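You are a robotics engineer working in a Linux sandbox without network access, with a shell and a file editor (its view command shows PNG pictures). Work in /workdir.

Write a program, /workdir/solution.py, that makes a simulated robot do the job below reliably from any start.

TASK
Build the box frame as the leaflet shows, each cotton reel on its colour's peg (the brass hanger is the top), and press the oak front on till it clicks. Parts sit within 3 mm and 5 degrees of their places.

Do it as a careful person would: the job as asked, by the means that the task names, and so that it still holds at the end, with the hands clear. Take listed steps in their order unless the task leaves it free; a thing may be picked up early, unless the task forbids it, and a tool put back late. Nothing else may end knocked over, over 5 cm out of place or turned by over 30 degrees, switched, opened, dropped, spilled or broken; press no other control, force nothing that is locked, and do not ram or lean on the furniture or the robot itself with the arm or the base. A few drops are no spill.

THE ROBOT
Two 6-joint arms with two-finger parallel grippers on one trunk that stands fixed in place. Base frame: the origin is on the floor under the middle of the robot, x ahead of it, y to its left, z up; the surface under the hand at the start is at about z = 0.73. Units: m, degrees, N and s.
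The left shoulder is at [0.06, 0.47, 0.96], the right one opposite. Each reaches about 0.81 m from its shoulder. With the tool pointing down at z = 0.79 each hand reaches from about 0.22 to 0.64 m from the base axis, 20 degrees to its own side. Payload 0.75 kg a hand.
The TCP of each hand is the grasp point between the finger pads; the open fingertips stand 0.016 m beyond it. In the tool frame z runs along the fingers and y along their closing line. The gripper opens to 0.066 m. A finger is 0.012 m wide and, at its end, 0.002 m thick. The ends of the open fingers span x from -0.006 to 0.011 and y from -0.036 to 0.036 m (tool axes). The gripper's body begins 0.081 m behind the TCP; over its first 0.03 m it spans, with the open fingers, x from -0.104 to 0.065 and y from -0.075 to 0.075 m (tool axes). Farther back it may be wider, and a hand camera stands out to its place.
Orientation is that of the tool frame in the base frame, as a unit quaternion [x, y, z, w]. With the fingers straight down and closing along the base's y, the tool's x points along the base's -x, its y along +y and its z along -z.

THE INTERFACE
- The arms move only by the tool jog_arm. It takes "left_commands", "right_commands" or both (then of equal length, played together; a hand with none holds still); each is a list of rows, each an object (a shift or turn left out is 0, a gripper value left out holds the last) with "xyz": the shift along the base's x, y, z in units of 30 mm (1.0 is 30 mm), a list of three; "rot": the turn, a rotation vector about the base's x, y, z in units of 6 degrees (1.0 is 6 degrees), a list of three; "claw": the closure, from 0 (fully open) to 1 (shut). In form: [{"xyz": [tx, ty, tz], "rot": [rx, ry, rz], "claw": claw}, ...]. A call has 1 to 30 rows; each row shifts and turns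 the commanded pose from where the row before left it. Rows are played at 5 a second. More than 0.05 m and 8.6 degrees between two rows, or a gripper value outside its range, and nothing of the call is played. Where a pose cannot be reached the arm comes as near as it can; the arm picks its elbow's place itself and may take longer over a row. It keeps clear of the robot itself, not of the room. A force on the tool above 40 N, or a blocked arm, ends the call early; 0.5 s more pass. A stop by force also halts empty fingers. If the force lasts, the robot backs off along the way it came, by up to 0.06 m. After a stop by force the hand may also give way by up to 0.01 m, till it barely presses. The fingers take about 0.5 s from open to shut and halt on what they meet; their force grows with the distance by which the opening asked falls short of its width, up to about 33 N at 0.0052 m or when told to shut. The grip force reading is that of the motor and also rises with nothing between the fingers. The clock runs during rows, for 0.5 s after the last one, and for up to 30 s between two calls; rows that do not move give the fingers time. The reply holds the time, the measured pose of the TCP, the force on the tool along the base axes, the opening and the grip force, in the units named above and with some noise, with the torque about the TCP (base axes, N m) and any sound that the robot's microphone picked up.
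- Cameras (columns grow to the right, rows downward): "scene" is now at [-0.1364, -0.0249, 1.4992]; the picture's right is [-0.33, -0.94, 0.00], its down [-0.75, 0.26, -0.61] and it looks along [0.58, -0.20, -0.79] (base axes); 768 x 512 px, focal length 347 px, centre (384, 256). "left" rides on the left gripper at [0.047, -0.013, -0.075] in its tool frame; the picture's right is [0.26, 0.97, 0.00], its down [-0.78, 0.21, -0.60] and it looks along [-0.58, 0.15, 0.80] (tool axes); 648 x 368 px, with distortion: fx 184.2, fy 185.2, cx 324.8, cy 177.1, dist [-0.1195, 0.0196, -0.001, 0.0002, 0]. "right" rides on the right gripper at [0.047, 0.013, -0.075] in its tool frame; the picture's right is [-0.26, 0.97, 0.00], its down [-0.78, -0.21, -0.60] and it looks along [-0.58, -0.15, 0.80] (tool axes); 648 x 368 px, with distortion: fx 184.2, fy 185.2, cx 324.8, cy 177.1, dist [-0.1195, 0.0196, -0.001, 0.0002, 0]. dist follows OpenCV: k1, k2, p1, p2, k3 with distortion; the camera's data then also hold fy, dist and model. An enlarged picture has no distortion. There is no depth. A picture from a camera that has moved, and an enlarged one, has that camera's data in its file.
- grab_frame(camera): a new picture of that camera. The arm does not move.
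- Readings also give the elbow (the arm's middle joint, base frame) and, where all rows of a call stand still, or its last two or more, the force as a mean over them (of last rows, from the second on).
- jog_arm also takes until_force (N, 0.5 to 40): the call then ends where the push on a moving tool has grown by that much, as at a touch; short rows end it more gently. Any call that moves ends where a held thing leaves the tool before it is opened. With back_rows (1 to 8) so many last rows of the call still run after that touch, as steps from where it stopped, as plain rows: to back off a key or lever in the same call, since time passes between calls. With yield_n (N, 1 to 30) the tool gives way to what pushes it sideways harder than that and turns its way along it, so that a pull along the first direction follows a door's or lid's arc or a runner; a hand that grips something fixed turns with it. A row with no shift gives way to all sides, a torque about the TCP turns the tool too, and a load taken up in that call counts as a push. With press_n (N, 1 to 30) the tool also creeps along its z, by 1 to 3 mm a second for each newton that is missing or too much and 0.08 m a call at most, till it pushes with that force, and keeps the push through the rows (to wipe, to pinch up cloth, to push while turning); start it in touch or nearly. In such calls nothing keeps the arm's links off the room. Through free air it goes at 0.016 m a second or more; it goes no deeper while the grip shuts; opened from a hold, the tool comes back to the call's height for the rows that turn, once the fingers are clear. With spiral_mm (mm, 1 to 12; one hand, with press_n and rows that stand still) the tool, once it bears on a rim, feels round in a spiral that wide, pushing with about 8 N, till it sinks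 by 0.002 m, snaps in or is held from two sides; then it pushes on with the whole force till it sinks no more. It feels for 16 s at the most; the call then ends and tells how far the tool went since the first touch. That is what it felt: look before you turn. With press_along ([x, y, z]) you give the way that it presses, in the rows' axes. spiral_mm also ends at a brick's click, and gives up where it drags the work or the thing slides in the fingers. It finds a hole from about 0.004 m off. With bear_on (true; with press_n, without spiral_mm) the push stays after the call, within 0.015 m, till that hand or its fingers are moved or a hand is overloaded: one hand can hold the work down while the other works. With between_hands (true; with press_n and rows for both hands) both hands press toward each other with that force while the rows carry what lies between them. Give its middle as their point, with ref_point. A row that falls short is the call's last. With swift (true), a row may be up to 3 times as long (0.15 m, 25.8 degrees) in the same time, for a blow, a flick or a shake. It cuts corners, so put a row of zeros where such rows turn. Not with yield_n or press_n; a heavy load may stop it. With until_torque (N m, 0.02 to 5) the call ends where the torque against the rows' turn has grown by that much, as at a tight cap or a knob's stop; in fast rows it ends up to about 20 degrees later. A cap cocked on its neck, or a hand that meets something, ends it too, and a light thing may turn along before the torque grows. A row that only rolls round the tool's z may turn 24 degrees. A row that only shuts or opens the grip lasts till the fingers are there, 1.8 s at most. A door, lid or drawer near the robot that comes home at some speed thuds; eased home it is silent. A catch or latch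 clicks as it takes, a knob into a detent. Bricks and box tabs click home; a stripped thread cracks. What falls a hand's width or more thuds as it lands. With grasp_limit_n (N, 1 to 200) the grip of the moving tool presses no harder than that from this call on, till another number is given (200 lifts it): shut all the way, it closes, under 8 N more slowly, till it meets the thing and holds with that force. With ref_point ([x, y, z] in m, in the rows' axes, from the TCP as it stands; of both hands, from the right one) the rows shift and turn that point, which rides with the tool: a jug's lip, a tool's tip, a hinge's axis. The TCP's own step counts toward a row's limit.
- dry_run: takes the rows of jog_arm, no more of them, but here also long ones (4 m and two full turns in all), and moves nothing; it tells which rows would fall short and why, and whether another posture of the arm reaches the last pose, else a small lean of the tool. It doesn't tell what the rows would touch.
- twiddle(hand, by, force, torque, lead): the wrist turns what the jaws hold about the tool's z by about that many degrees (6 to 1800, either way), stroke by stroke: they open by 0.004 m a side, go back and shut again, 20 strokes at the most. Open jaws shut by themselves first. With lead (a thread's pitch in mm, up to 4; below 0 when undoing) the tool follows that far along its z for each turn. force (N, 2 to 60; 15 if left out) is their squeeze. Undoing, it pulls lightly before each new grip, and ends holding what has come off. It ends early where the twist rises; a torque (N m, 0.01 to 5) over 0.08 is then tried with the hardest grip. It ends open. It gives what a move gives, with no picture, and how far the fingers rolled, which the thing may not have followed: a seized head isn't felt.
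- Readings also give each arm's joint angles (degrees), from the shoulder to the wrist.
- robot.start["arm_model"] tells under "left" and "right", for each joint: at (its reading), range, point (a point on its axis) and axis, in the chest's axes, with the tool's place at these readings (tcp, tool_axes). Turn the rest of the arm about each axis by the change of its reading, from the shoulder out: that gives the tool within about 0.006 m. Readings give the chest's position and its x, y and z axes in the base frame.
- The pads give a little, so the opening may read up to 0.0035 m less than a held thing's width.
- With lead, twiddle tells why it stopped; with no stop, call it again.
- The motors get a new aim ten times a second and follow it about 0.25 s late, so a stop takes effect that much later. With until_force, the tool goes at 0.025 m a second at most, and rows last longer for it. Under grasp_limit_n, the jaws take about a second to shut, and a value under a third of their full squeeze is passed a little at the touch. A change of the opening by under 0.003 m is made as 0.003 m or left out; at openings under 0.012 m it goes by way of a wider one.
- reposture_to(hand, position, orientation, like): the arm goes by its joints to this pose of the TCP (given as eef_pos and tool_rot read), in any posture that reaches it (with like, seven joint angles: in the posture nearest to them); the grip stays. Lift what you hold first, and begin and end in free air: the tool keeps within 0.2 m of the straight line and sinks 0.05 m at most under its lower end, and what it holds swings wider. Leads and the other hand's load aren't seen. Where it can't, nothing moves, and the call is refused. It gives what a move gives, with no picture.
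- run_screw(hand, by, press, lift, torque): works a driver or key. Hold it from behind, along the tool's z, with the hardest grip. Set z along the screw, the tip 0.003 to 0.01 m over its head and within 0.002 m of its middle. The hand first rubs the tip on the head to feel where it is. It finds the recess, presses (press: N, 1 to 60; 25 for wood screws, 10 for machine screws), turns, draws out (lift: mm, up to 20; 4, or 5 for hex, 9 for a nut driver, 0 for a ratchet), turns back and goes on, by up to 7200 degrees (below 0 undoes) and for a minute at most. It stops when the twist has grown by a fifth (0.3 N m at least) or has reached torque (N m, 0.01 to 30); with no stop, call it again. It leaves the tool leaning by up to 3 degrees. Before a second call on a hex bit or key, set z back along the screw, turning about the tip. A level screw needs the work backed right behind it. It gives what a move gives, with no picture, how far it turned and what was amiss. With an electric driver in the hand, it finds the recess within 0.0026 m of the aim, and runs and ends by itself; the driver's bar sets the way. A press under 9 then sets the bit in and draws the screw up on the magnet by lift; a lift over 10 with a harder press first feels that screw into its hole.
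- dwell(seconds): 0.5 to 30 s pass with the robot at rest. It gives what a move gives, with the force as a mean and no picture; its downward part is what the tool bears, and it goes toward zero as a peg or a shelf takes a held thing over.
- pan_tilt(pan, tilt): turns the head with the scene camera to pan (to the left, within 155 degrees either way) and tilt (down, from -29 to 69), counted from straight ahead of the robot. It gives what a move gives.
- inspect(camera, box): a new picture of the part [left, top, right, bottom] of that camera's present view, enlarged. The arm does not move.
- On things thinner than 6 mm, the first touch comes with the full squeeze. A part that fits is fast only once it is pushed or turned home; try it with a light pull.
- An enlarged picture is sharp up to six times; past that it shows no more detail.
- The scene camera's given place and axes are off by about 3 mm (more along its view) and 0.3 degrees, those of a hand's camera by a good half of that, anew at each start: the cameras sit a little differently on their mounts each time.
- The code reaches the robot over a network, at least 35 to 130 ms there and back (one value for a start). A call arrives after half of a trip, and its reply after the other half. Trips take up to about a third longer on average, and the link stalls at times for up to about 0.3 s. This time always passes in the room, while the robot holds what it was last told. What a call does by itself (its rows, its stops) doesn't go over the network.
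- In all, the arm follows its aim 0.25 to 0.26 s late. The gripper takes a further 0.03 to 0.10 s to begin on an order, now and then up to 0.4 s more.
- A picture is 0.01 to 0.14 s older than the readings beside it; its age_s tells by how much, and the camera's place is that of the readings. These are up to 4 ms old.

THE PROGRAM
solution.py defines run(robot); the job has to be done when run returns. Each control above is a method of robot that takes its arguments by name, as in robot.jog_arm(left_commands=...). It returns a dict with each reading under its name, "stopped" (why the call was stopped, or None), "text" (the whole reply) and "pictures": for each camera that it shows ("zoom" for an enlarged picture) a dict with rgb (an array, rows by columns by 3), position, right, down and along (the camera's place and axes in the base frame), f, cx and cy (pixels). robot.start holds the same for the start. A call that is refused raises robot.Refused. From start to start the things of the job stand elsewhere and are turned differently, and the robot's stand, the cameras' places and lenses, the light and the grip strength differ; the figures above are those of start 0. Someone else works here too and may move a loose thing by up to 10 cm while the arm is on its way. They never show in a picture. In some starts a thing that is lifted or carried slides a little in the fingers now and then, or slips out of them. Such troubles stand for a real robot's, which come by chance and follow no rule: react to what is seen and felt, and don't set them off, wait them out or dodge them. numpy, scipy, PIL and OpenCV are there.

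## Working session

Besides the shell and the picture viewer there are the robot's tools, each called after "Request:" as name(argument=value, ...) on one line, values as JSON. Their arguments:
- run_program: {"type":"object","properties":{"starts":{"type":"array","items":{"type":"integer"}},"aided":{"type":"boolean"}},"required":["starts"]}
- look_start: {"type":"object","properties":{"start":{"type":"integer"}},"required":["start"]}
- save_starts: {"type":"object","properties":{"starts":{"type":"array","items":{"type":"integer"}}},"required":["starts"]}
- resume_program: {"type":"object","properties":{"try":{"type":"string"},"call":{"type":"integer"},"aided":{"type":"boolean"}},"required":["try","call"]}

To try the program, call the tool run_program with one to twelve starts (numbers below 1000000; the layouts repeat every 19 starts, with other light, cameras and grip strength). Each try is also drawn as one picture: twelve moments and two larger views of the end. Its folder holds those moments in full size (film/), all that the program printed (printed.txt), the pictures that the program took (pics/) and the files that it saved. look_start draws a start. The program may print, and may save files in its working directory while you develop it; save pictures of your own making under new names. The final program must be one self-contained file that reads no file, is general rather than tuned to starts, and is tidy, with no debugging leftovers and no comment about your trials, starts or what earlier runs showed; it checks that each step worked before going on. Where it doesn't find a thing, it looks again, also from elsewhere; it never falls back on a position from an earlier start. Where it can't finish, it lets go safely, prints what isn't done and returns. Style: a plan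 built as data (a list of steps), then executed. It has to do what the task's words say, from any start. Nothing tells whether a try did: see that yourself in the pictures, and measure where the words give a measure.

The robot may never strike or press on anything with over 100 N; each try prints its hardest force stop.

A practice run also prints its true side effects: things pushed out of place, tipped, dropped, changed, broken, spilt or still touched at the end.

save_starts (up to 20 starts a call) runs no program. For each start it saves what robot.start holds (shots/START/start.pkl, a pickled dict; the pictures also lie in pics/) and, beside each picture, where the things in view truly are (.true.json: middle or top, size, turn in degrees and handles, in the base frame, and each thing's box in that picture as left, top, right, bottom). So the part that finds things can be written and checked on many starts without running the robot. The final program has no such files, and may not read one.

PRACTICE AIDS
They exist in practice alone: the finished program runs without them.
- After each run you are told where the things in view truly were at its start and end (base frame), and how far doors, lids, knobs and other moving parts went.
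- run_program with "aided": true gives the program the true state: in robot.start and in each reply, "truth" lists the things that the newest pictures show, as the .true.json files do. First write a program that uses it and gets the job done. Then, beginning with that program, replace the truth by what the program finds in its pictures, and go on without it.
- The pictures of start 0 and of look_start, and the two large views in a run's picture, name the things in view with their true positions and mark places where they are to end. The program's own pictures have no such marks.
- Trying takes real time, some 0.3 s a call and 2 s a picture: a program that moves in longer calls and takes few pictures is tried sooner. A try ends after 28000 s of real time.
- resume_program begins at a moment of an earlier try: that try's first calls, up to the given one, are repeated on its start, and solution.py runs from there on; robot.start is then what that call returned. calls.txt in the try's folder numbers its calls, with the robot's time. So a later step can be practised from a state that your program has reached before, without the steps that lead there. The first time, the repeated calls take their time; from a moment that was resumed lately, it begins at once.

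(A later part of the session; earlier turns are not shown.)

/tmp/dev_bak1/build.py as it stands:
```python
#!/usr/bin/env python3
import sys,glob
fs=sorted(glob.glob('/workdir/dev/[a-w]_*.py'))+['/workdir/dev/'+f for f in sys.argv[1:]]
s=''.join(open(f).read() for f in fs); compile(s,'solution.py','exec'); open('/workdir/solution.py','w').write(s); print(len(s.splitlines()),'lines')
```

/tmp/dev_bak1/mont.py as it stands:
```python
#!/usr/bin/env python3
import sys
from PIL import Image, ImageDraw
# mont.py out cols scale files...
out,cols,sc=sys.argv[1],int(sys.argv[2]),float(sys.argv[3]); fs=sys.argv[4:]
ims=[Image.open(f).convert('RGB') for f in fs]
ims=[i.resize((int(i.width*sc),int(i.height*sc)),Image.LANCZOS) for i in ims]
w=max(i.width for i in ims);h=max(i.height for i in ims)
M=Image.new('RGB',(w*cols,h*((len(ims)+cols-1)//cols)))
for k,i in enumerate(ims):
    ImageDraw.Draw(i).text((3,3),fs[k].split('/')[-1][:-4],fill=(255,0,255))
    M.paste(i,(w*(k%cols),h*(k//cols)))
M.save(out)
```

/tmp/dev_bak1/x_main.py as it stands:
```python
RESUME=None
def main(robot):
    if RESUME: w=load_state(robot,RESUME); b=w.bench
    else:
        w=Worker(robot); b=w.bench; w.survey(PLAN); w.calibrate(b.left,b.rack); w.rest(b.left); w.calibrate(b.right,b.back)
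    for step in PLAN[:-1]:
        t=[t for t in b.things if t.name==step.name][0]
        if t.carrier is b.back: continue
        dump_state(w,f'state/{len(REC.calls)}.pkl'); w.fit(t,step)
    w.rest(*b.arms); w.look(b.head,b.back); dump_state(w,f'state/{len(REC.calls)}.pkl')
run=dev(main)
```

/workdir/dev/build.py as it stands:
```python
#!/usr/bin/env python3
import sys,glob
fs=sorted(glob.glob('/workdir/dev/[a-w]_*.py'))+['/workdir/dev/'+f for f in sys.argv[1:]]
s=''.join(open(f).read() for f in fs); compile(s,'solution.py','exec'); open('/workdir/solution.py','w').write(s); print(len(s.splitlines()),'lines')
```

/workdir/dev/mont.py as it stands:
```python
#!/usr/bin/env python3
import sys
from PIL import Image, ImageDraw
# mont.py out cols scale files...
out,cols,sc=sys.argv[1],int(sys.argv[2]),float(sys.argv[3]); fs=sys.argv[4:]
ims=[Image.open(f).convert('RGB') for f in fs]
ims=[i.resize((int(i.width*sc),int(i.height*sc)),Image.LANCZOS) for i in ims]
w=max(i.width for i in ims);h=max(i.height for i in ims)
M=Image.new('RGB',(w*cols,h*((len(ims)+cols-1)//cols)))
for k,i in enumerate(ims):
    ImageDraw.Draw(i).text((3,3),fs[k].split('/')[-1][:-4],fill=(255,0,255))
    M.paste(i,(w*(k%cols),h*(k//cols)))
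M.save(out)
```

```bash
    Step(Builder.fit, "right short divider", SHORT_DIVIDER, seat_at(32.5, 0, 36, 90), 32 * MM),
    Step(Builder.line_up, "oak front", FRONT),
    Step(Builder.draw_on, "oak front"),
    Step(Builder.press, "oak front"),
    Step(Builder.check, "oak front", seat=seat_at(0, 0, 10)),
]


def run(robot):
    builder = Builder(robot, PLAN)
    for done, step in enumerate(PLAN):
        try:
            builder.carry_out(step)
        except builder.troubles as trouble:
            builder.give_up()
            undone = [f"{step.action.__name__.replace('_', ' ')} the {step.name}" for step in PLAN[done:]]
            print(f"Stopped: {trouble}. Not done: {', '.join(undone)}.")
            return
    print("The box frame is built, and its front has clicked home.")
E
cat > dev/x_main.py <<'E'
RESUME=None
_run=run
def before_step(s,step):
    s.index=[i for i,x in enumerate(FULL) if x is step][0]; log('STEP',s.index,step.action.__name__,step.name); dump_state(s,f'state/{len(REC.calls)}.pkl')
def before_recover(s,t):
    tb=traceback.extract_tb(t.__traceback__); m=f'TROUBLE step {s.index} {type(t).__name__} {str(t)[:90]} '+' '.join(x.name for x in tb[1:]); log(m); print(len(REC.calls),m)
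    s.pending=(t.thing if isinstance(t,Lost) else None,); dump_state(s,f'state/{len(REC.calls)}t.pkl'); s.pending=None
FULL=list(PLAN); wrap(Builder,'carry_out',before=before_step); wrap(Builder,'recover',before=before_recover)
def main(robot):
    if RESUME:
        w=load_state(robot,RESUME); w.troubles=(Trouble,robot.Refused); del PLAN[:w.index]
        if getattr(w,'pending',None):
            t=w.pending[0]; first=[Lost(t) if t else Trouble('resumed')]; act=PLAN[0].action
            def again(*a):
                if first: raise first.pop()
                act(*a)
            PLAN[0]=FULL[w.index]=PLAN[0]._replace(action=again)
        Builder.__new__=lambda *a:w; Builder.__init__=lambda *a:None
    _run(robot)
run=dev(main)
E
python3 - <<'E'
exec(open('/workdir/dev/ed.py').read())
sub('x_dev.py','import pickle,time,os','import pickle,time,os,traceback')
sub('x_dev.py',"wrap(Worker,'lower'","""wrap(Planner,'haul',lambda s,r,t,*a:log('HAUL',t.name,gs(r[0]),len(r[1]),step_between(r[1][0],r[1][-1])*U))
wrap(Handler,'tow',lambda s,r,t,h,path,*a:log('  TOW err',step_between(path[-1],t.T)*U,'slip',step_between(h.grasp.tool,inv(t.T)@h.arm.T)*U,'rel',step_between(np.eye(4),inv(s.bench.back.T)@t.T)*U,'back',s.bench.back.T[:2,3]*1e3))
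wrap(Bench,'find',lambda s,r,t,*a:log('FIND',t.name,t.known,step_between(np.eye(4),t.T)*U))
_misfit=misfit
def misfit(t,T):
    r=_misfit(t,T); who=traceback.extract_stack(limit=2)[0].name
    if who in('confirm','draw_on','hand_over'): log('  MISFIT',who,t.name,round(r*1e3,1),step_between(np.eye(4),inv(T)@t.T)*U)
    return r
wrap(Handler,'lower'""")
sub('x_dev.py',"ids[id(w.bench.robot)]='robot'","ids[id(w.bench.robot)]='robot'; ids[id(w.troubles)]='none'")
sub('x_dev.py',"    return Q(open(path,'rb')).load()","    return Q(open(path,'rb')).load()")
cut('sim.py','def world(',None,'''def world(i,L=None):
    global REC
    R=Kin(i); REC=Rec(R); w=Builder(REC,PLAN); b=w.bench; L=L or layout(i); LOG.clear(); parts=w.parts; w.troubles=()
    if i in (1,10,16): L['leaflet']=shift({1:.75,10:.7,16:.66}[i],-.1,TABLE)
    if i==7: L['wall']=shift(0,-.7,TABLE)
    for t,y in zip(parts[9:17],RACK_SLOTS): t.put(shift(0,y*MM,6*MM+t.kind.body.high[2]),loose(1,1),b.rack)
    for t in b.things:
        if t.name in L: t.put(L[t.name],loose(1,1))
    w.look=lambda cam,*ts,**k:[True]*len(ts); w.glance=lambda *a:0; co=w.seize
    def seize(arm,t,g): R.held=g.width; co(arm,t,g)
    w.seize=seize
    return w,b,parts
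''')
E
cat > /tmp/t.py <<'E'
exec(open('/workdir/dev/sim.py').read())
lead=lambda q,l:0*q
QUICK=os.environ.get('Q')
for i in map(int,sys.argv[1:]):
    w,b,parts=world(i); t0=time.time(); w.rest(*b.arms); slow=[]
    try:
        for s in PLAN[1:]:
            t1=time.time()
            if QUICK and s.action is Builder.fit: b.named(s.name).put(s.seat,loose(1,1),b.back); continue
            if s.action is Builder.press: b.clicked=True
            w.carry_out(s)
            if time.time()-t1>5: slow.append((s.action.__name__,s.name,round(time.time()-t1)))
    except Trouble as e: print('TROUBLE',s.action.__name__,s.name,e)
    print(i,len(REC.calls),round(REC.r.t),round(time.time()-t0),slow); 
    if len(sys.argv)<3 or QUICK: print('\n'.join(l for l in LOG if 'PLAN' in l or 'HAUL' in l))
E
python3 /tmp/t.py 9
```

```text
9 338 872 19 []
[9] PLAN red reel right c0.1 tip[ 0.  0. -3.] lean-16 cam-75 | None | right c0.0 tip[ 0.  0. -3.] lean-16 cam-75
[22] PLAN orange reel right c0.1 tip[ 0.  0. -3.] lean-0 cam180 | None | right c0.0 tip[ 0.  0. -3.] lean-0 cam180
[34] PLAN yellow reel right c0.0 tip[ 0.  0. -3.] lean8 cam-150 | None | right c0.0 tip[ 0.  0. -3.] lean8 cam-150
[46] PLAN green reel right c2.4 tip[ 0.  0. -3.] lean-24 cam120 | None | right c0.1 tip[ 0.  0. -3.] lean-24 cam120
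[58] PLAN blue reel right c0.0 tip[ 0.  0. -3.] lean16 cam-135 | None | right c0.0 tip[ 0.  0. -3.] lean16 cam-135
[71] PLAN purple reel right c0.0 tip[ 0.  0. -3.] lean-0 cam150 | None | right c0.0 tip[ 0.  0. -3.] lean-0 cam150
[83] PLAN pink reel right c0.6 tip[ 0.  0. -3.] lean-32 cam120 | None | right c1.8 tip[ 0.  0. -3.] lean-32 cam120
[95] PLAN black reel right c0.3 tip[ 0.  0. -3.] lean-24 cam120 | None | right c0.1 tip[ 0.  0. -3.] lean-24 cam120
[107] PLAN white reel right c0.0 tip[ 0.  0. -3.] lean8 cam-165 | None | right c0.2 tip[ 0.  0. -3.] lean8 cam-165
[120] HAUL back right c1.2 tip[105.5   0.   11. ] lean-0 cam-90 6 [-82.3 -40.   -0.1  -0.    0.   -0. ]
[129] PLAN top lining left c0.6 tip[-60.   0.   3.] lean20 cam-0 | (array([330., -90., 950.]), -100) | right c0.1 tip[15.  0.  3.] lean20 cam180
[151] PLAN bottom lining left c0.0 tip[-15.   0.   3.] lean-10 cam180 | None | left c0.1 tip[-15.   0.   3.] lean-10 cam180
[163] PLAN left lining left c2.0 tip[-60.   0.   3.] lean20 cam-0 | (array([360.,   0., 930.]), -80) | right c0.1 tip[45.  0.  3.] lean10 cam180
[189] PLAN right lining left c0.0 tip[-15.   0.   3.] lean-10 cam180 | None | left c0.1 tip[-15.   0.   3.] lean-10 cam180
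[205] PLAN upper long divider left c0.1 tip[-75.   0.  -2.] lean-10 cam180 | (array([330.,  90., 950.]), -80) | right c0.9 tip[60.  0. -2.] lean20 cam180
[228] PLAN lower long divider left c1.1 tip[-45.   0.   4.] lean-20 cam180 | None | left c1.0 tip[-45.   0.   4.] lean-20 cam180
[245] PLAN left short divider left c1.1 tip[-45.   0.   4.] lean-20 cam180 | None | left c0.8 tip[-45.   0.   4.] lean-20 cam180
[259] PLAN right short divider left c0.0 tip[-45.   0.   4.] lean-10 cam180 | None | left c0.3 tip[-45.   0.   4.] lean-10 cam180
[273] HAUL oak front right c0.0 tip[110.    0.   46.5] lean-0 cam90 18 [-140.5  -49.3    0.1   -0.    -0.   -82.1]
[285] HAUL back right c0.3 tip[32.5  0.  34. ] lean-10 cam90 5 [ 10.  -76.5   0.    0.    0.    0. ]
```

```bash
cd /workdir && (Q=1 python3 /tmp/t.py 0 2 4 6 8 10 12 14 16 18 > /tmp/h0 2>&1 & Q=1 python3 /tmp/t.py 1 3 5 7 9 11 13 15 17 > /tmp/h1 2>&1; wait); cat /tmp/h0 /tmp/h1 | sed 's/  */ /g'
```

```text
0 80 187 5 []
[9] HAUL oak front right c0.0 tip[-110. 0. 46.5] lean-0 cam90 6 [-71.9 -39.4 0.1 -0. -0. 1.2]
[17] HAUL back right c0.3 tip[32.5 0. 34. ] lean10 cam-90 6 [ 74.9 -39.3 -0.1 0. -0. 0. ]
2 87 202 6 []
[9] HAUL back right c1.3 tip[-105.5 0. 11. ] lean-0 cam90 5 [-62.8 -20. -0.1 0. 0. -0. ]
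[16] HAUL oak front right c0.0 tip[110. 0. 46.5] lean-0 cam90 10 [-138.3 -72.7 0.1 -0. -0. -4.4]
[25] HAUL back right c0.3 tip[-32.5 0. 34. ] lean10 cam90 5 [ 10. -71.5 0. 0. 0. 0. ]
4 88 204 6 []
[9] HAUL back right c2.0 tip[105.5 0. 11. ] lean-0 cam-90 3 [-39.5 0. 0. 0. 0. 0. ]
[16] HAUL oak front right c0.0 tip[110. 0. 46.5] lean-0 cam90 10 [-143. -89. 0. 0. 0. 4.]
[25] HAUL back right c0.3 tip[32.5 0. 34. ] lean10 cam-90 6 [ 10. -82.5 0. 0. 0. 0. ]
6 91 220 7 []
[9] HAUL back left c1.3 tip[-105.5 0. 11. ] lean-0 cam90 3 [-21.5 0. 0. 0. 0. 0. ]
[18] HAUL oak front right c0.0 tip[110. 0. 46.5] lean-0 cam90 9 [ -58.9 -113.1 0. 0. 0. 6. ]
[28] HAUL back right c0.3 tip[32.5 0. 34. ] lean10 cam-90 7 [ 10. -101. 0. 0. 0. 0.]
8 80 204 6 []
[9] HAUL back right c1.3 tip[105.5 0. 11. ] lean-0 cam-90 5 [-79.4 0. -0. 0. -0. -0. ]
[17] HAUL oak front right c0.0 tip[-110. 0. 46.5] lean-0 cam90 14 [-70.8 -5.6 0. 0. -0. 83.7]
[28] HAUL back right c0.3 tip[32.5 0. 34. ] lean10 cam90 5 [ 10. -71.3 0. 0. 0. 0. ]
10 80 188 5 []
[9] HAUL oak front right c0.0 tip[110. 0. 46.5] lean-0 cam90 9 [-106.9 -89.1 0. 0. 0. 3. ]
[17] HAUL back right c0.3 tip[32.5 0. 34. ] lean10 cam-90 6 [ 17.5 -97.7 0. 0. 0. 0. ]
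12 81 204 6 []
[9] HAUL back right c1.3 tip[105.5 0. 11. ] lean-0 cam-90 5 [-70.8 -20. -0.1 -0. 0. -0. ]
[17] HAUL oak front right c0.0 tip[110. 0. 46.5] lean-0 cam90 15 [-106. -17.8 0.1 -0. -0. -77.8]
[27] HAUL back right c0.3 tip[32.5 0. 34. ] lean10 cam90 6 [ 10. -80.6 0. 0. 0. 0. ]
14 87 200 6 []
[9] HAUL back right c2.4 tip[-105.5 0. 11. ] lean-0 cam90 4 [-54.4 20. 0. 0. 0. 0. ]
[16] HAUL oak front right c0.0 tip[110. 0. 46.5] lean-0 cam90 7 [-15.9 -95.8 0. 0. 0. 8. ]
[24] HAUL back right c0.3 tip[-32.5 0. 34. ] lean10 cam90 7 [ 10. -108.5 0. 0. 0. 0. ]
16 80 186 5 []
[9] HAUL oak front right c0.0 tip[110. 0. 46.5] lean-0 cam90 6 [-17.4 -69.1 0. 0. 0. 11. ]
[17] HAUL back right c0.3 tip[32.5 0. 34. ] lean10 cam-90 6 [ 11.3 -81.7 0. 0. 0. 0. ]
18 73 183 5 []
[9] HAUL oak front right c0.0 tip[ 0. -95. 46.5] lean-0 cam-0 15 [-66.3 -50.9 0. 0. 0. 85. ]
[20] HAUL back right c0.3 tip[32.5 0. 34. ] lean10 cam90 7 [ 48.3 -107.5 0. 0. 0. 0. ]
1 90 215 6 []
[9] HAUL back left c1.3 tip[-105.5 0. 11. ] lean-0 cam-90 3 [-24.7 -20. -0. 0. 0. -0. ]
[17] HAUL oak front right c0.0 tip[110. 0. 46.5] lean-0 cam90 10 [-147.8 -58.7 0. -0. -0. 4.4]
[27] HAUL back right c0.3 tip[32.5 0. 34. ] lean10 cam-90 6 [ 10. -94.8 0. 0. 0. 0. ]
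3 89 207 6 []
[9] HAUL back right c1.3 tip[105.5 0. 11. ] lean-0 cam-90 6 [-99.4 0. -0. 0. -0. 0. ]
[17] HAUL oak front right c0.0 tip[110. 0. 46.5] lean-0 cam90 11 [-155.2 -79.7 0.1 -0. -0. -9.4]
[26] HAUL back right c0.3 tip[32.5 0. 34. ] lean10 cam-90 7 [ 10. -112.6 0. 0. 0. 0. ]
5 81 191 5 []
[9] HAUL oak front right c0.0 tip[ 0. -95. 46.5] lean-0 cam-0 7 [-33.2 -93.7 0.1 -0. -0. 1.4]
[18] HAUL back right c0.3 tip[32.5 0. 34. ] lean10 cam-90 6 [ -0.9 -95.1 -0.1 -0. -0. -0. ]
7 78 182 5 []
[9] HAUL oak front right c0.0 tip[110. 0. 46.5] lean-0 cam90 4 [ 9. -9.8 0. 0. 0. 13. ]
[16] HAUL back right c0.3 tip[32.5 0. 34. ] lean10 cam-90 5 [ 48.2 -46.2 0. 0. 0. 0. ]
9 81 200 6 []
[9] HAUL back right c1.3 tip[105.5 0. 11. ] lean-0 cam90 6 [-82.3 -40. -0.1 -0. 0. -0. ]
[17] HAUL oak front right c0.0 tip[110. 0. 46.5] lean-0 cam90 18 [-140.5 -49.3 0.1 -0. -0. -82.1]
[28] HAUL back right c0.3 tip[32.5 0. 34. ] lean10 cam90 5 [ 10. -76.5 0. 0. 0. 0. ]
11 81 201 6 []
[9] HAUL back right c1.3 tip[105.5 0. 11. ] lean-0 cam90 3 [-35. 0. 0. 0. 0. 0.]
[16] HAUL oak front right c0.0 tip[-110. 0. 46.5] lean-0 cam90 18 [-144.8 -75.6 0. 0. 0. 84. ]
[28] HAUL back right c0.3 tip[32.5 0. 34. ] lean10 cam90 7 [ 10. -110.5 0. 0. 0. 0. ]
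13 79 184 5 []
[9] HAUL oak front right c0.0 tip[ 0. -95. 46.5] lean-0 cam-0 5 [-74. -16.9 0.1 -0. -0. 0.5]
[17] HAUL back right c0.3 tip[32.5 0. 34. ] lean10 cam-90 3 [ -2. -30.2 -0.1 0. 0. -0. ]
15 87 210 6 []
[9] HAUL back right c1.3 tip[105.5 0. 11. ] lean-0 cam-90 3 [-20.1 -20. -0. 0. 0. -0. ]
[16] HAUL oak front right c0.0 tip[ 0. -95. 46.5] lean-0 cam-0 7 [-57.7 -69.4 0.1 -0. -0. -7.2]
[24] HAUL back right c0.3 tip[32.5 0. 34. ] lean10 cam-90 5 [ 10. -67.6 0. 0. 0. 0. ]
17 87 206 6 []
[9] HAUL back right c1.3 tip[105.5 0. 11. ] lean-0 cam-90 4 [-53.9 -0.9 -0.1 0. 0. -0. ]
[16] HAUL oak front right c0.0 tip[110. 0. 46.5] lean-0 cam90 9 [-142.4 34.4 0.1 -0. -0. -5.9]
[24] HAUL back right c0.3 tip[32.5 0. 34. ] lean10 cam-90 2 [10. 15. 0. 0. 0. 0.]
```

```bash
cd /workdir && dev/build.py x_dev.py x_main.py && df -h /workdir | tail -1 && du -sh runs
```

```text
1922 lines
/dev/vda        252G  2.8G   79G   4% /
1.2G	runs
```

Request:
run_program(starts=[46,53,39,66])

```text
start 46: the program ran to its end; ended at 1400 s after 799 calls; force stops 0; side effects: none; picture: runs/030_start46/film.png
truly, at the start (base frame, m): box frame back middle [0.492, -0.109, 0.749], turned -173.0 degrees; long lining strip middle [0.429, 0.105, 0.757], turned 16.0 degrees; long lining strip middle [0.419, 0.139, 0.757], turned 16.0 degrees; short lining strip middle [0.409, 0.174, 0.757], turned 16.0 degrees; short lining strip middle [0.399, 0.209, 0.757], turned 16.0 degrees; long divider middle [0.389, 0.243, 0.752], turned 16.0 degrees; long divider middle [0.379, 0.278, 0.752], turned 16.0 degrees; short divider middle [0.369, 0.312, 0.752], turned 16.0 degrees; short divider middle [0.359, 0.347, 0.752], turned 16.0 degrees; red cotton reel middle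 [0.354, -0.549, 0.744], turned 50.0 degrees; orange cotton reel middle [0.358, -0.424, 0.744], turned 165.0 degrees; yellow cotton reel middle [0.28, -0.35, 0.744], turned -95.0 degrees; green cotton reel middle [0.288, -0.518, 0.744], turned -112.0 degrees; blue cotton reel middle [0.299, -0.231, 0.744], turned -121.0 degrees; purple cotton reel middle [0.341, -0.285, 0.744], turned -77.0 degrees; pink cotton reel middle [0.304, -0.398, 0.744], turned -80.0 degrees
truly, at the end (base frame, m): box frame back middle [0.422, -0.175, 0.749], turned -174.0 degrees; long lining strip middle [0.43, -0.244, 0.761], turned 6.0 degrees; long lining strip middle [0.411, -0.077, 0.761], turned -174.0 degrees; short lining strip middle [0.519, -0.15, 0.761], turned 96.0 degrees; short lining strip middle [0.322, -0.171, 0.761], turned -84.0 degrees; long divider middle [0.424, -0.188, 0.766], turned -174.0 degrees; long divider middle [0.418, -0.133, 0.766], turned 6.0 degrees; short divider middle [0.453, -0.157, 0.766], turned 96.0 degrees; short divider middle [0.388, -0.164, 0.766], turned 96.0 degrees; red cotton reel middle [0.491, -0.209, 0.764], turned -21.0 degrees; orange cotton reel middle [0.426, -0.215, 0.764], turned 133.0 degrees; yellow cotton reel middle [0.362, -0.222, 0.764], turned -88.0 degrees; green cotton reel middle [0.485, -0.154, 0.764], turned 86.0 degrees; blue cotton reel middle [0.42, -0.161, 0.764], turned 104.0 degrees; purple cotton reel middle [0.356, -0.167, 0.764], turned -62.0 degrees; pink cotton reel middle [0.479, -0.1, 0.764], turned 104.0 degrees
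32 TROUBLE step 2 Lost the oak front is not where it was fit fetch take seize approach glance
449 TROUBLE step 15 Trouble the right lining sits badly fit confirm
The box frame is built, and its front has clicked home.
calls 799 real 1704 cpu 319

start 53: the program ran to its end; ended at 1485 s after 897 calls; force stops 2, the hardest at 47 N; side effects: none; picture: runs/030_start53/film.png
truly, at the start (base frame, m): box frame back middle [0.445, -0.079, 0.749], turned -94.0 degrees; long lining strip middle [0.327, 0.118, 0.757], turned -6.0 degrees; long lining strip middle [0.331, 0.154, 0.757], turned -6.0 degrees; short lining strip middle [0.334, 0.189, 0.757], turned -6.0 degrees; short lining strip middle [0.338, 0.225, 0.757], turned -6.0 degrees; long divider middle [0.341, 0.261, 0.752], turned -6.0 degrees; long divider middle [0.345, 0.297, 0.752], turned -6.0 degrees; short divider middle [0.349, 0.333, 0.752], turned -6.0 degrees; short divider middle [0.352, 0.368, 0.752], turned -6.0 degrees; red cotton reel middle [0.256, -0.462, 0.744], turned -82.0 degrees; orange cotton reel middle [0.311, -0.377, 0.744], turned -90.0 degrees; yellow cotton reel middle [0.241, -0.287, 0.744], turned -96.0 degrees; green cotton reel middle [0.301, -0.42, 0.744], turned -84.0 degrees; blue cotton reel middle [0.242, -0.172, 0.744], turned -83.0 degrees; purple cotton reel middle [0.294, -0.253, 0.744], turned -78.0 degrees; pink cotton reel middle [0.262, -0.367, 0.744], turned -96.0 degrees
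truly, at the end (base frame, m): box frame back middle [0.429, -0.174, 0.749], turned -95.0 degrees; long lining strip middle [0.499, -0.18, 0.761], turned 85.0 degrees; long lining strip middle [0.331, -0.165, 0.761], turned 85.0 degrees; short lining strip middle [0.429, 0.042, 0.734], turned -170.0 degrees; short lining strip middle [0.406, -0.271, 0.761], turned 175.0 degrees; long divider middle [0.443, -0.176, 0.766], turned 85.0 degrees; long divider middle [0.388, -0.171, 0.766], turned -95.0 degrees; short divider middle [0.418, -0.141, 0.766], turned 175.0 degrees; short divider middle [0.412, -0.205, 0.766], turned 175.0 degrees; red cotton reel middle [0.475, -0.113, 0.764], turned 123.0 degrees; orange cotton reel middle [0.469, -0.177, 0.764], turned -35.0 degrees; yellow cotton reel middle [0.463, -0.242, 0.764], turned -87.0 degrees; green cotton reel middle [0.421, -0.108, 0.764], turned -180.0 degrees; blue cotton reel middle [0.415, -0.173, 0.764], turned 107.0 degrees; purple cotton reel middle [0.409, -0.238, 0.764], turned -33.0 degrees; pink cotton reel middle [0.366, -0.103, 0.764], turned 101.0 degrees
302 TROUBLE step 11 Trouble the right arm was stopped: stopped in row 1 (right hand): the force on the tool passed its pull_in shove seize g grip send
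312 TROUBLE step 11 Trouble the right arm was stopped: stopped in row 4 (right hand): the force on the tool passed its pull_in shove seize approach slide follow advance send
580 TROUBLE step 17 Trouble the lower long divider sits badly fit confirm
The box frame is built, and its front has clicked home.
calls 897 real 1809 cpu 333

start 39: the program ran to its end; ended at 1350 s after 800 calls; force stops 0; side effects: none; picture: runs/030_start39/film.png
truly, at the start (base frame, m): box frame back middle [0.447, -0.05, 0.749], turned -89.0 degrees; long lining strip middle [0.582, 0.135, 0.757], turned -12.0 degrees; long lining strip middle [0.59, 0.17, 0.757], turned -12.0 degrees; short lining strip middle [0.597, 0.205, 0.757], turned -12.0 degrees; short lining strip middle [0.605, 0.24, 0.757], turned -12.0 degrees; long divider middle [0.612, 0.275, 0.752], turned -12.0 degrees; long divider middle [0.62, 0.31, 0.752], turned -12.0 degrees; short divider middle [0.628, 0.346, 0.752], turned -12.0 degrees; short divider middle [0.635, 0.381, 0.752], turned -12.0 degrees; red cotton reel middle [0.394, -0.506, 0.744], turned -55.0 degrees; orange cotton reel middle [0.404, -0.385, 0.744], turned -86.0 degrees; yellow cotton reel middle [0.489, -0.228, 0.744], turned -99.0 degrees; green cotton reel middle [0.413, -0.446, 0.744], turned -94.0 degrees; blue cotton reel middle [0.37, -0.215, 0.744], turned -85.0 degrees; purple cotton reel middle [0.409, -0.262, 0.744], turned 156.0 degrees; pink cotton reel middle [0.358, -0.261, 0.744], turned -102.0 degrees
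truly, at the end (base frame, m): box frame back middle [0.435, -0.165, 0.749], turned -87.0 degrees; long lining strip middle [0.505, -0.161, 0.761], turned -87.0 degrees; long lining strip middle [0.337, -0.171, 0.761], turned -87.0 degrees; short lining strip middle [0.415, -0.067, 0.761], turned 3.0 degrees; short lining strip middle [0.425, -0.265, 0.761], turned 3.0 degrees; long divider middle [0.448, -0.165, 0.766], turned -87.0 degrees; long divider middle [0.393, -0.168, 0.766], turned -87.0 degrees; short divider middle [0.419, -0.134, 0.766], turned 3.0 degrees; short divider middle [0.422, -0.199, 0.766], turned -177.0 degrees; red cotton reel middle [0.472, -0.098, 0.764], turned 71.0 degrees; orange cotton reel middle [0.476, -0.163, 0.764], turned 175.0 degrees; yellow cotton reel middle [0.479, -0.228, 0.764], turned 71.0 degrees; green cotton reel middle [0.418, -0.101, 0.764], turned -47.0 degrees; blue cotton reel middle [0.421, -0.166, 0.764], turned -157.0 degrees; purple cotton reel middle [0.424, -0.231, 0.764], turned 133.0 degrees; pink cotton reel middle [0.363, -0.104, 0.764], turned 65.0 degrees
450 TROUBLE step 15 Trouble the right lining sits badly fit confirm
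The box frame is built, and its front has clicked home.
calls 800 real 1719 cpu 318

start 66: the program ran to its end; ended at 1375 s after 782 calls; force stops 0; side effects: none; picture: runs/030_start66/film.png
truly, at the start (base frame, m): box frame back middle [0.493, -0.064, 0.749], turned -179.0 degrees; long lining strip middle [0.518, 0.118, 0.757], turned -19.0 degrees; long lining strip middle [0.53, 0.152, 0.757], turned -19.0 degrees; short lining strip middle [0.542, 0.186, 0.757], turned -19.0 degrees; short lining strip middle [0.553, 0.22, 0.757], turned -19.0 degrees; long divider middle [0.565, 0.254, 0.752], turned -19.0 degrees; long divider middle [0.577, 0.288, 0.752], turned -19.0 degrees; short divider middle [0.589, 0.322, 0.752], turned -19.0 degrees; short divider middle [0.601, 0.356, 0.752], turned -19.0 degrees; red cotton reel middle [0.357, -0.473, 0.744], turned -65.0 degrees; orange cotton reel middle [0.402, -0.371, 0.744], turned -102.0 degrees; yellow cotton reel middle [0.34, -0.294, 0.744], turned -108.0 degrees; green cotton reel middle [0.413, -0.443, 0.744], turned -90.0 degrees; blue cotton reel middle [0.348, -0.236, 0.744], turned -87.0 degrees; purple cotton reel middle [0.401, -0.258, 0.744], turned -101.0 degrees; pink cotton reel middle [0.339, -0.344, 0.744], turned -94.0 degrees
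truly, at the end (base frame, m): box frame back middle [0.421, -0.18, 0.749], turned -177.0 degrees; long lining strip middle [0.424, -0.25, 0.761], turned 3.0 degrees; long lining strip middle [0.417, -0.082, 0.761], turned 3.0 degrees; short lining strip middle [0.52, -0.162, 0.761], turned -87.0 degrees; short lining strip middle [0.322, -0.171, 0.761], turned -87.0 degrees; long divider middle [0.422, -0.195, 0.766], turned -177.0 degrees; long divider middle [0.42, -0.14, 0.766], turned 3.0 degrees; short divider middle [0.453, -0.165, 0.766], turned -88.0 degrees; short divider middle [0.388, -0.168, 0.766], turned -88.0 degrees; red cotton reel middle [0.488, -0.218, 0.764], turned 74.0 degrees; orange cotton reel middle [0.423, -0.22, 0.764], turned 71.0 degrees; yellow cotton reel middle [0.359, -0.223, 0.764], turned -86.0 degrees; green cotton reel middle [0.486, -0.163, 0.764], turned 30.0 degrees; blue cotton reel middle [0.42, -0.166, 0.764], turned 130.0 degrees; purple cotton reel middle [0.356, -0.168, 0.764], turned 20.0 degrees; pink cotton reel middle [0.483, -0.108, 0.764], turned 29.0 degrees
The box frame is built, and its front has clicked home.
calls 782 real 1696 cpu 307
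```

```bash
cd /workdir && grep -v "   fit " runs/030_start53/log.txt | awk '/STEP 11/,/STEP 21/' | sed 's/  */ /g' | grep -v "settled\|grip" | cut -c1-210
```

```text
[294] STEP 11 pull_in back
[294] HAUL back right c1.2 tip[105.5 0. 11. ] lean-0 cam-90 3 [-22.5 -20. 0.1 0. 0. -0. ]
[302] > stopped in row 1 (right hand): the force on the tool passed its limit at 47 N (the readings are from after the stop); the commanded pose is now the measured one
[305] HAUL back right c1.2 tip[105.5 0. 11. ] lean-0 cam-90 3 [-22.5 -20. 0.1 0.1 0. -0. ]
[312] > stopped in row 4 (right hand): the force on the tool passed its limit at 40 N (the readings are from after the stop); the commanded pose is now the measured one
[312] TROUBLE step 11 Trouble the right arm was stopped: stopped in row 4 (right hand): the force on the tool passed its pull_in shove seize approach slide follow advance send
[315] HAUL back right c1.2 tip[105.5 0. 11. ] lean-0 cam-90 3 [-22.7 -20. 0.1 0.1 0. -0. ]
[326] TOW err [ 9.8 6.6 -0. -0. -0. -1.1] slip [ 1.7 -2.7 -0.6 0.7 0.8 0.4] rel [0. 0. 0. 0. 0. 0.] back [419.8 -84.4]
[329] TOW err [ 2.9 -0.3 -0. -0. -0. -1. ] slip [ 1.7 -3.2 -0.7 -0.1 0.1 0.6] rel [0. 0. 0. 0. 0. 0.] back [412.9 -91.3]
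[332] STEP 12 fit top lining
[332] PLAN top lining left c0.1 tip[60. 0. 3.] lean20 cam180 | (array([330., -90., 950.]), 80) | right c0.1 tip[-15. 0. 3.] lean20 cam-0
[347] MISFIT hand_over top lining 4.6 [-0.2 -1.5 -3.8 0. -0.3 0.1]
[370] LOWER -0.3 [-0.4 0.2 -0.3 0. -0.4 -0.4] [-0.2, -1.5, 9.4]
[375] MISFIT confirm top lining 0.8 [ 0.1 0.3 0. -0.2 -0. -0.2]
[375] STEP 13 fit bottom lining
[375] PLAN bottom lining left c0.0 tip[15. 0. 3.] lean10 cam180 | None | left c0.3 tip[15. 0. 3.] lean10 cam180
[395] LOWER -0.5 [-0. 0.7 -0.5 -0.2 0. 0.1] [-2.2, 4.7, 5.9]
[400] MISFIT confirm bottom lining 0.5 [ 0.3 0.3 0.1 -0.1 0. 0. ]
[400] STEP 14 fit left lining
[400] PLAN left lining left c0.0 tip[0. 0. 3.] lean10 cam180 | None | left c0.0 tip[0. 0. 3.] lean10 cam180
[424] LOWER 9.8 [ 1.5 1.5 9.8 0.1 -0.3 -0.1] [-6.3, 8.0, 11.4]
[438] LOWER 1.8 [ 0.9 -0.5 1.8 -0.4 -0.1 -0.1] [-3.1, 1.2, 12.1]
[443] MISFIT confirm left lining 1.0 [-0.5 0.6 0. -0.2 -0.3 0.1]
[443] STEP 15 fit right lining
[443] PLAN right lining left c0.0 tip[45. 0. 3.] lean30 cam180 | (array([360., 0., 930.]), 100) | right c0.0 tip[-15. 0. 3.] lean20 cam-0
[456] MISFIT hand_over right lining 2.8 [ 1.1 -0.3 -1. -0.3 -1. -0.3]
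[484] LOWER -0.4 [-0.6 0.1 -0.4 -0.1 -0.3 -0.1] [8.6, 2.8, 9.2]
[489] MISFIT confirm right lining 0.7 [ 0.6 -0.3 -0.2 0.1 -0.1 -0. ]
[489] STEP 16 fit upper long divider
[489] PLAN upper long divider left c0.2 tip[60. 0. 4.] lean30 cam180 | None | left c0.7 tip[60. 0. 4.] lean30 cam180
[516] LOWER -0.4 [ 0.4 0.7 -0.4 -0. 0.1 0.2] [-3.2, 3.1, 5.9]
[521] MISFIT confirm upper long divider 0.7 [ 0.3 0. -0.4 -0.7 -0.1 0.2]
[521] STEP 17 fit lower long divider
[521] PLAN lower long divider left c0.0 tip[15. 0. 4.] lean20 cam180 | None | left c0.3 tip[15. 0. 4.] lean20 cam180
[547] LOWER 7.7 [ 0.6 -1.2 7.7 -0.3 -0. 0.6] [-6.6, 9.1, 11.9]
[558] LOWER 5.1 [ 0.8 -0.8 5.1 -0.2 -0.3 -0. ] [0.9, -2.8, 8.5]
[575] LOWER 1.1 [ 1.3 -0.9 1.1 -0.5 -0.2 -0.1] [-11.9, 16.7, 10.7]
[580] MISFIT confirm lower long divider 6.0 [-0.4 -3.3 -0.1 0.5 -0.1 -1.4]
[580] TROUBLE step 17 Trouble the lower long divider sits badly fit confirm
[583] PLAN lower long divider right c0.3 tip[45. 0. -2.] lean10 cam-0 | None | right c0.0 tip[45. 0. -2.] lean10 cam-0
[608] LOWER 9.3 [-0.8 2.2 9.3 0.1 -0.5 0.1] [-0.2, 3.1, 16.7]
[623] LOWER -2.0 [-1.4 0.9 -2. -0.2 0.1 0.4] [0.0, -0.6, 6.2]
[628] MISFIT confirm lower long divider 2.2 [ 0.3 -1.2 -0.4 0.2 0.1 0.5]
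[628] STEP 18 fit left short divider
[628] PLAN left short divider left c0.0 tip[45. 0. 4.] lean20 cam180 | None | left c0.2 tip[45. 0. 4.] lean20 cam180
[656] LOWER 15.3 [ 2.9 -1.1 15.3 -0.6 -0.7 -0.1] [-2.9, 3.6, 10.9]
[669] LOWER -0.6 [ 0.8 0.8 -0.6 0.1 -0.2 0.3] [0.2, -0.9, 7.1]
[674] MISFIT confirm left short divider 1.8 [-0.2 -1. -0.5 0.2 -0.2 0.3]
[674] STEP 19 fit right short divider
[674] PLAN right short divider left c0.0 tip[75. 0. -2.] lean30 cam180 | (array([330., -90., 950.]), 140) | right c0.0 tip[ 0. 0. -2.] lean10 cam-0
[690] MISFIT hand_over right short divider 9.3 [ 0.6 1. -6.8 -1. -1.6 0.1]
[716] LOWER -0.1 [-0.8 0.3 -0.1 0.3 -0.3 0. ] [3.2, 2.1, 9.6]
[721] MISFIT confirm right short divider 0.8 [-0.1 -0.4 -0.2 -0.2 0.1 -0.1]
[721] STEP 20 line_up oak front
[721] HAUL oak front right c0.0 tip[110. 0. 46.5] lean-0 cam90 7 [-68.5 -74.1 0.1 0. -0. -8.3]
[732] TOW err [ 2.8 2.3 -0. -0. 0. 1.8] slip [-0. -0.1 0. 0. -0.1 -0.8] rel [ 332.1 36.3 -0.6 0.1 -0.1 -175.4] back [413.5 -91.7]
[735] TOW err [0.8 0.4 0. 0. 0. 0.2] slip [-0.2 0.1 1.3 -0.2 -0.3 -0.9] rel [ 360.9 14. -0.4 -0. -0.1 -179.8] back [413.6 -91.7]
[738] HAUL back right c0.3 tip[32.5 0. 34. ] lean-10 cam90 5 [ 6.4 -73.3 -0.6 -0. 0.1 0. ]
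[750] TOW err [-3.8 13.5 0. -0. 0. 0.3] slip [ 4.5 -1.1 3.2 0.6 0.8 0. ] rel [0. 0. 0. 0. 0. 0.] back [ 416.2 -151.5]
[753] TOW err [-3.2 3.7 0.3 0.1 0. 0.4] slip [6.7 1.7 2.1 0. 0.1 0. ] rel [0. 0. 0. 0. 0. 0.] back [ 416.8 -161.3]
[756] STEP 21 draw_on oak front
```

```bash
cd /workdir && awk '/STEP 14/,/STEP 15/' runs/030_start53/log.txt | sed 's/  */ /g' | cut -c1-150 | tail -62; cd runs/030_start53/ov; ls | awk -F. '$1>405 && $1<530' | tr '\n' ' '; python3 /workdir/dev/mont.py /tmp/a.png 3 0.7 0441.jpg 0442.jpg 0443.jpg 0487.jpg 0519.jpg 0578.jpg
```

```text
[400] STEP 14 fit left lining
[400] PLAN left lining left c0.0 tip[0. 0. 3.] lean10 cam180 | None | left c0.0 tip[0. 0. 3.] lean10 cam180
[402] fit scene back 0.92 n424 [ 0.1 0.1 0. -0. -0.1 0. ] *
[402] fit scene rack 0.81 n346 [-0.1 0.5 0. -0. 0. -0. ] *
[403] fit left fingers 0.80 n97 [-0. -0. 0. -0. -0. -0.] *
[403] fit left rack 0.82 n595 [-0.1 0.6 -0.4 0. -0.1 -0.1] *
[403] fit left left lining 0.93 n223 [ 0.3 0.6 -0. 1.7 -0.2 0. ] *
[404] settled [ 0.5 0.8 0.2 0. -0. -0.2]
[405] fit left fingers 0.66 n81 [-0. 0. 0. -0. -0. -0.] *
[405] fit left rack 0.74 n485 [-0.2 0. -0.3 -0. 0. -0.1] *
[405] fit left rack wide 0.74 n485 [-0.2 0. -0.3 -0. 0. -0.1]
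[405] fit left left lining 0.60 n68 [ 0.1 -0.1 0.1 -0.2 0. 0. ] *
[405] fit left left lining wide 0.63 n68 [ 0.1 -0.1 0.1 -0.2 0. 0. ]
[405] settled [ 0.6 0.9 0.3 0.2 -0.1 -0.2]
[408] grip left 0.0 0.0069
[412] fit scene back 0.87 n641 [ 0. -0.1 -0.1 -0.1 -0. -0. ] *
[412] fit scene left lining 1.00 n23 [ 1. -0.5 1.4 -0.8 0.1 -0.2] *
[413] fit right back 0.90 n533 [ 0.7 0.2 0.8 0. -0.2 -0.1] *
[413] fit right left lining 0.61 n57 [-0.3 0. -0.3 0.1 -0. 0. ] *
[413] fit right left lining wide 0.50 n53 [-1.9 0.2 -0.2 0.4 -0.1 0.1]
[414] fit left back 0.87 n251 [ 1.2 1. -0.5 0.3 -0. -0.2] *
[414] fit left left lining 0.74 n53 [-0.9 0.1 0.1 0.9 -0.1 0.2]
[414] fit left left lining wide 0.91 n57 [-1.6 0.2 0.4 1.1 0.7 0.1] *
[415] settled [-0.5 -1.2 0.3 -0.3 0.4 -0.1]
[416] fit scene back 0.87 n636 [ 0. -0. -0.1 -0.1 -0. -0. ] *
[416] fit scene left lining 1.00 n19 [ 0.8 -0. 1.1 -0.1 0.1 -0.1] *
[417] fit right back 0.90 n546 [ 0.6 0.2 0.6 0. -0.1 -0.1] *
[417] fit right left lining 0.41 n35 [-0.4 0.1 -0.6 -0. -0.4 0.1]
[417] fit right left lining wide 0.58 n42 [-0.8 -0. -0.8 0. -0.8 0. ] *
[418] fit left back 0.93 n228 [ 1. -0.3 0.7 0. -0.1 -0.1] *
[418] fit left left lining 0.94 n59 [ 0.2 -0.1 0.1 -0.1 0.1 0.1] *
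[419] settled [-0.1 0.4 -1.4 -0.2 -0.1 -0. ]
[424] LOWER 9.8 [ 1.5 1.5 9.8 0.1 -0.3 -0.1] [-6.3, 8.0, 11.4]
[426] settled [-1.9 -0.2 1.1 -0.1 0.1 -0.3]
[427] fit scene back 0.87 n635 [ 0. -0.1 -0.2 -0.1 0. 0. ] *
[427] fit scene left lining 0.70 n16 [ 0.6 0.2 0.6 -0.2 0.5 -0.1]
[427] fit scene left lining wide 1.00 n19 [ 0.8 -0. 1.3 -0.8 2.3 -0.3] *
[428] fit right back 0.92 n547 [ 0.5 0.5 0.4 0.1 -0.1 -0.1] *
[428] fit right left lining 0.61 n46 [-0.9 -0. 1.5 0. 0.6 0. ] *
[428] fit right left lining wide 0.48 n41 [-0.7 0.2 1.6 1. 0.6 0.2]
[429] fit left back 0.93 n215 [-0.2 0.2 -0.1 0.1 0.1 -0.1] *
[429] fit left left lining 0.82 n55 [ 0.1 0.3 -0.6 1. -0.1 -0.1] *
[431] settled [ 0.1 0.6 0.6 0.1 -0. -0.1]
[438] LOWER 1.8 [ 0.9 -0.5 1.8 -0.4 -0.1 -0.1] [-3.1, 1.2, 12.1]
[439] grip left 20.9 0.0209
[441] fit scene back 0.89 n651 [ 0. 0. 0.2 -0.1 -0.1 0.1] *
[441] fit scene left lining 1.00 n15 [-0. -0.3 -0. 0.1 -0. 0.1] *
[442] fit right back 0.96 n548 [ 0.6 -0.2 0.8 -0. -0.1 -0.1] *
[442] fit right left lining 0.95 n79 [ 0.7 -0.2 -0.3 0. 0.2 -0.1] *
[443] fit left back 0.94 n265 [ 0.3 0.3 -0.1 0.2 0.1 -0. ] *
[443] fit left left lining 0.86 n67 [-0.2 -0.5 0.3 0.1 0. 0.1] *
[443] MISFIT confirm left lining 1.0 [-0.5 0.6 0. -0.2 -0.3 0.1]
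[443] STEP 15 fit right lining
0412.jpg 0413.jpg 0414.jpg 0416.jpg 0417.jpg 0418.jpg 0427.jpg 0428.jpg 0429.jpg 0441.jpg 0442.jpg 0443.jpg 0446.jpg 0447.jpg 0449.jpg 0454.jpg 0455.jpg 0456.jpg 0458.jpg 0460.jpg 0468.jpg 0469.jpg 0470.jpg 0472.jpg 0473.jpg 0474.jpg 0487.jpg 0488.jpg 0489.jpg 0492.jpg 0493.jpg 0495.jpg 0501.jpg 0502.jpg 0503.jpg 0505.jpg 0506.jpg 0507.jpg 0519.jpg 0520.jpg 0521.jpg 0523.jpg 0524.jpg 0526.jpg 
```

View /tmp/a.png

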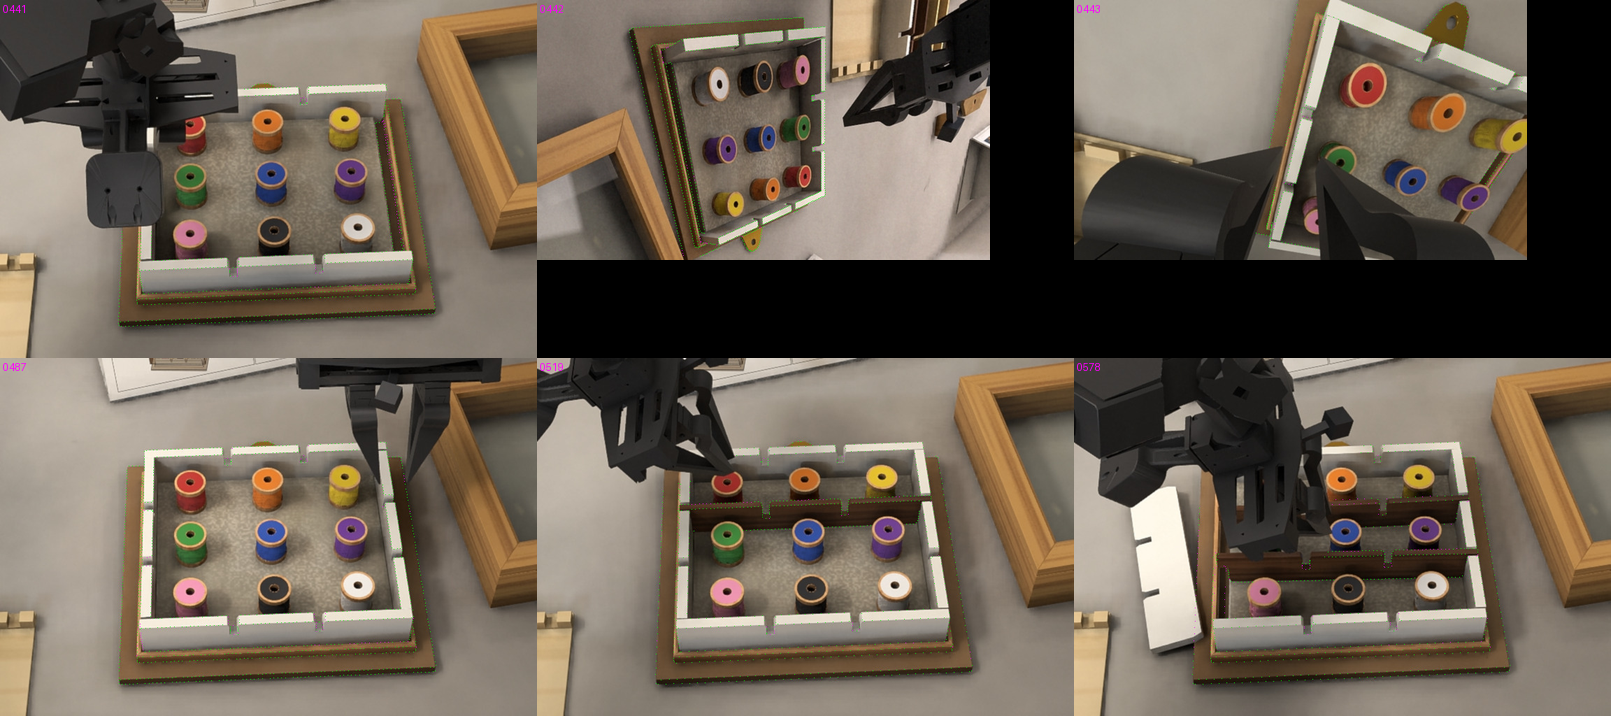

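```bash
cd /workdir && awk '/STEP 17/,/TROUBLE step 17/' runs/030_start53/log.txt | sed 's/  */ /g' | cut -c1-130 | grep -v "wide.*\]$" | tail -48; cd runs/030_start53/ov; F=$(ls | awk -F. '$1>533 && $1<577' | tail -9); python3 /workdir/dev/mont.py /tmp/a.png 3 0.7 $F
```

```text
[533] fit scene lower long divider 0.91 n110 [-0.7 -0.2 0.4 -0.1 -1.1 0.1] *
[534] fit right back 0.79 n292 [ 1.1 0.5 1.2 0. -0.1 -0.1] *
[534] fit right lower long divider 0.85 n101 [-0.7 0.4 0.2 -0.1 0.5 -0.1] *
[535] fit left back 0.83 n222 [-0. 0.6 0.1 0.1 -0.1 -0.1] *
[535] fit left lower long divider 0.38 n27 [ 0.1 0.1 -0.1 0. 0. 0. ]
[535] fit left lower long divider wide 0.74 n41 [-1.8 -2.7 -1.5 9.1 4.3 -1.1] *
[537] settled [-0.6 -0.3 1. 0.3 -0. -0.2]
[538] fit scene back 0.92 n382 [-0.1 -0. -0.1 -0. -0. 0. ] *
[538] fit scene lower long divider 0.44 n54 [ 1.7 1.8 1.8 -6.8 0.5 0.7]
[538] fit scene lower long divider wide 0.90 n112 [ 1.6 1.5 1. -7.7 -4.3 2.2] *
[539] fit right back 0.79 n291 [ 0.5 0. 0.4 -0. -0. -0. ] *
[539] fit right lower long divider 0.45 n42 [-1.1 0.5 0.9 -1.1 -0. -0.9]
[539] fit right lower long divider wide 0.84 n192 [-1.9 0.6 0.4 -1.1 3.8 -1.4] *
[540] fit left back 0.91 n215 [ 0.3 1.4 -0.6 0.1 0.1 0. ] *
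[540] fit left lower long divider 0.48 n29 [-0.1 0.5 -0.4 0.1 -0. -0. ]
[540] fit left lower long divider wide 0.84 n101 [-0.8 -0. -0.8 4. 1.8 -0.4] *
[543] settled [-0.4 -0.1 -1.7 0.2 0.1 0.1]
[547] LOWER 7.7 [ 0.6 -1.2 7.7 -0.3 -0. 0.6] [-6.6, 9.1, 11.9]
[549] settled [-0.7 0.2 2.3 -0.3 -0. -0.1]
[550] fit scene back 0.80 n346 [-0.3 -0.1 -0. -0. 0.2 -0. ] *
[550] fit scene lower long divider 0.82 n100 [ 2.3 -0.3 -0.4 -0.7 -5. 1.8] *
[551] fit right back 0.73 n277 [ 1. 0.8 -0.1 0.1 0. 0. ] *
[551] fit right lower long divider 0.51 n55 [-1. 0.2 -0.2 -1.3 0.3 -1.3]
[551] fit right lower long divider wide 0.61 n61 [-1.3 0.4 1.4 -2.3 2. -1.5] *
[552] fit left back 0.79 n184 [ 1.4 -0.1 -0.5 0.1 -0.6 -0.2] *
[552] fit left lower long divider 0.49 n31 [ 0.3 0.3 -0.3 0. 0. -0. ]
[552] fit left lower long divider wide 0.84 n120 [-0.6 0.1 -0.2 4. 2.8 -0.4] *
[553] settled [ 0.2 -0.1 -1.8 0.2 -0. 0. ]
[558] LOWER 5.1 [ 0.8 -0.8 5.1 -0.2 -0.3 -0. ] [0.9, -2.8, 8.5]
[560] settled [-1.6 0.7 -1. -0.1 -0.3 0.2]
[561] fit scene back 0.82 n355 [-0.2 -0.2 0.3 0. 0.1 0. ] *
[561] fit scene lower long divider 0.75 n103 [ 1.9 -0.5 -0.7 -0.4 -5.2 2.1] *
[562] fit right back 0.73 n277 [0.6 0.4 0.3 0. 0. 0. ] *
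[562] fit right lower long divider 0.32 n32 [-1. 0.2 -0. -0.8 0.3 -1. ]
[562] fit right lower long divider wide 0.56 n61 [-1.5 0.2 1. -2.9 2.9 -1.7] *
[563] fit left back 0.77 n181 [ 0.9 0. 0.1 -0.1 -0.4 -0.1] *
[563] fit left lower long divider 0.83 n100 [-0.4 0.4 -0.6 0.3 2.1 -0.4] *
[569] settled [ 1.1 0.9 -0.6 -0.1 -0.1 -0.1]
[575] LOWER 1.1 [ 1.3 -0.9 1.1 -0.5 -0.2 -0.1] [-11.9, 16.7, 10.7]
[576] grip left 15.8 0.0158
[578] fit scene back 0.79 n365 [-0.3 -0.1 0.5 0.1 0.1 -0. ] *
[578] fit scene lower long divider 0.76 n117 [ 2.5 -0.7 1.3 0.6 0.2 -1.1] *
[579] fit right back 0.72 n275 [ 0.4 0.4 0.4 0. -0. -0. ] *
[579] fit right lower long divider 0.64 n160 [ 2. -0.4 -0.9 -0.4 0.2 -0.5] *
[580] fit left back 0.77 n194 [ 0.2 0.2 -0.5 0. -0.2 -0. ] *
[580] fit left lower long divider 0.58 n74 [ 0.8 -0. -0.2 -0. 0.1 -0. ] *
[580] MISFIT confirm lower long divider 6.0 [-0.4 -3.3 -0.1 0.5 -0.1 -1.4]
[580] TROUBLE step 17 Trouble the lower long divider sits badly fit confirm
```

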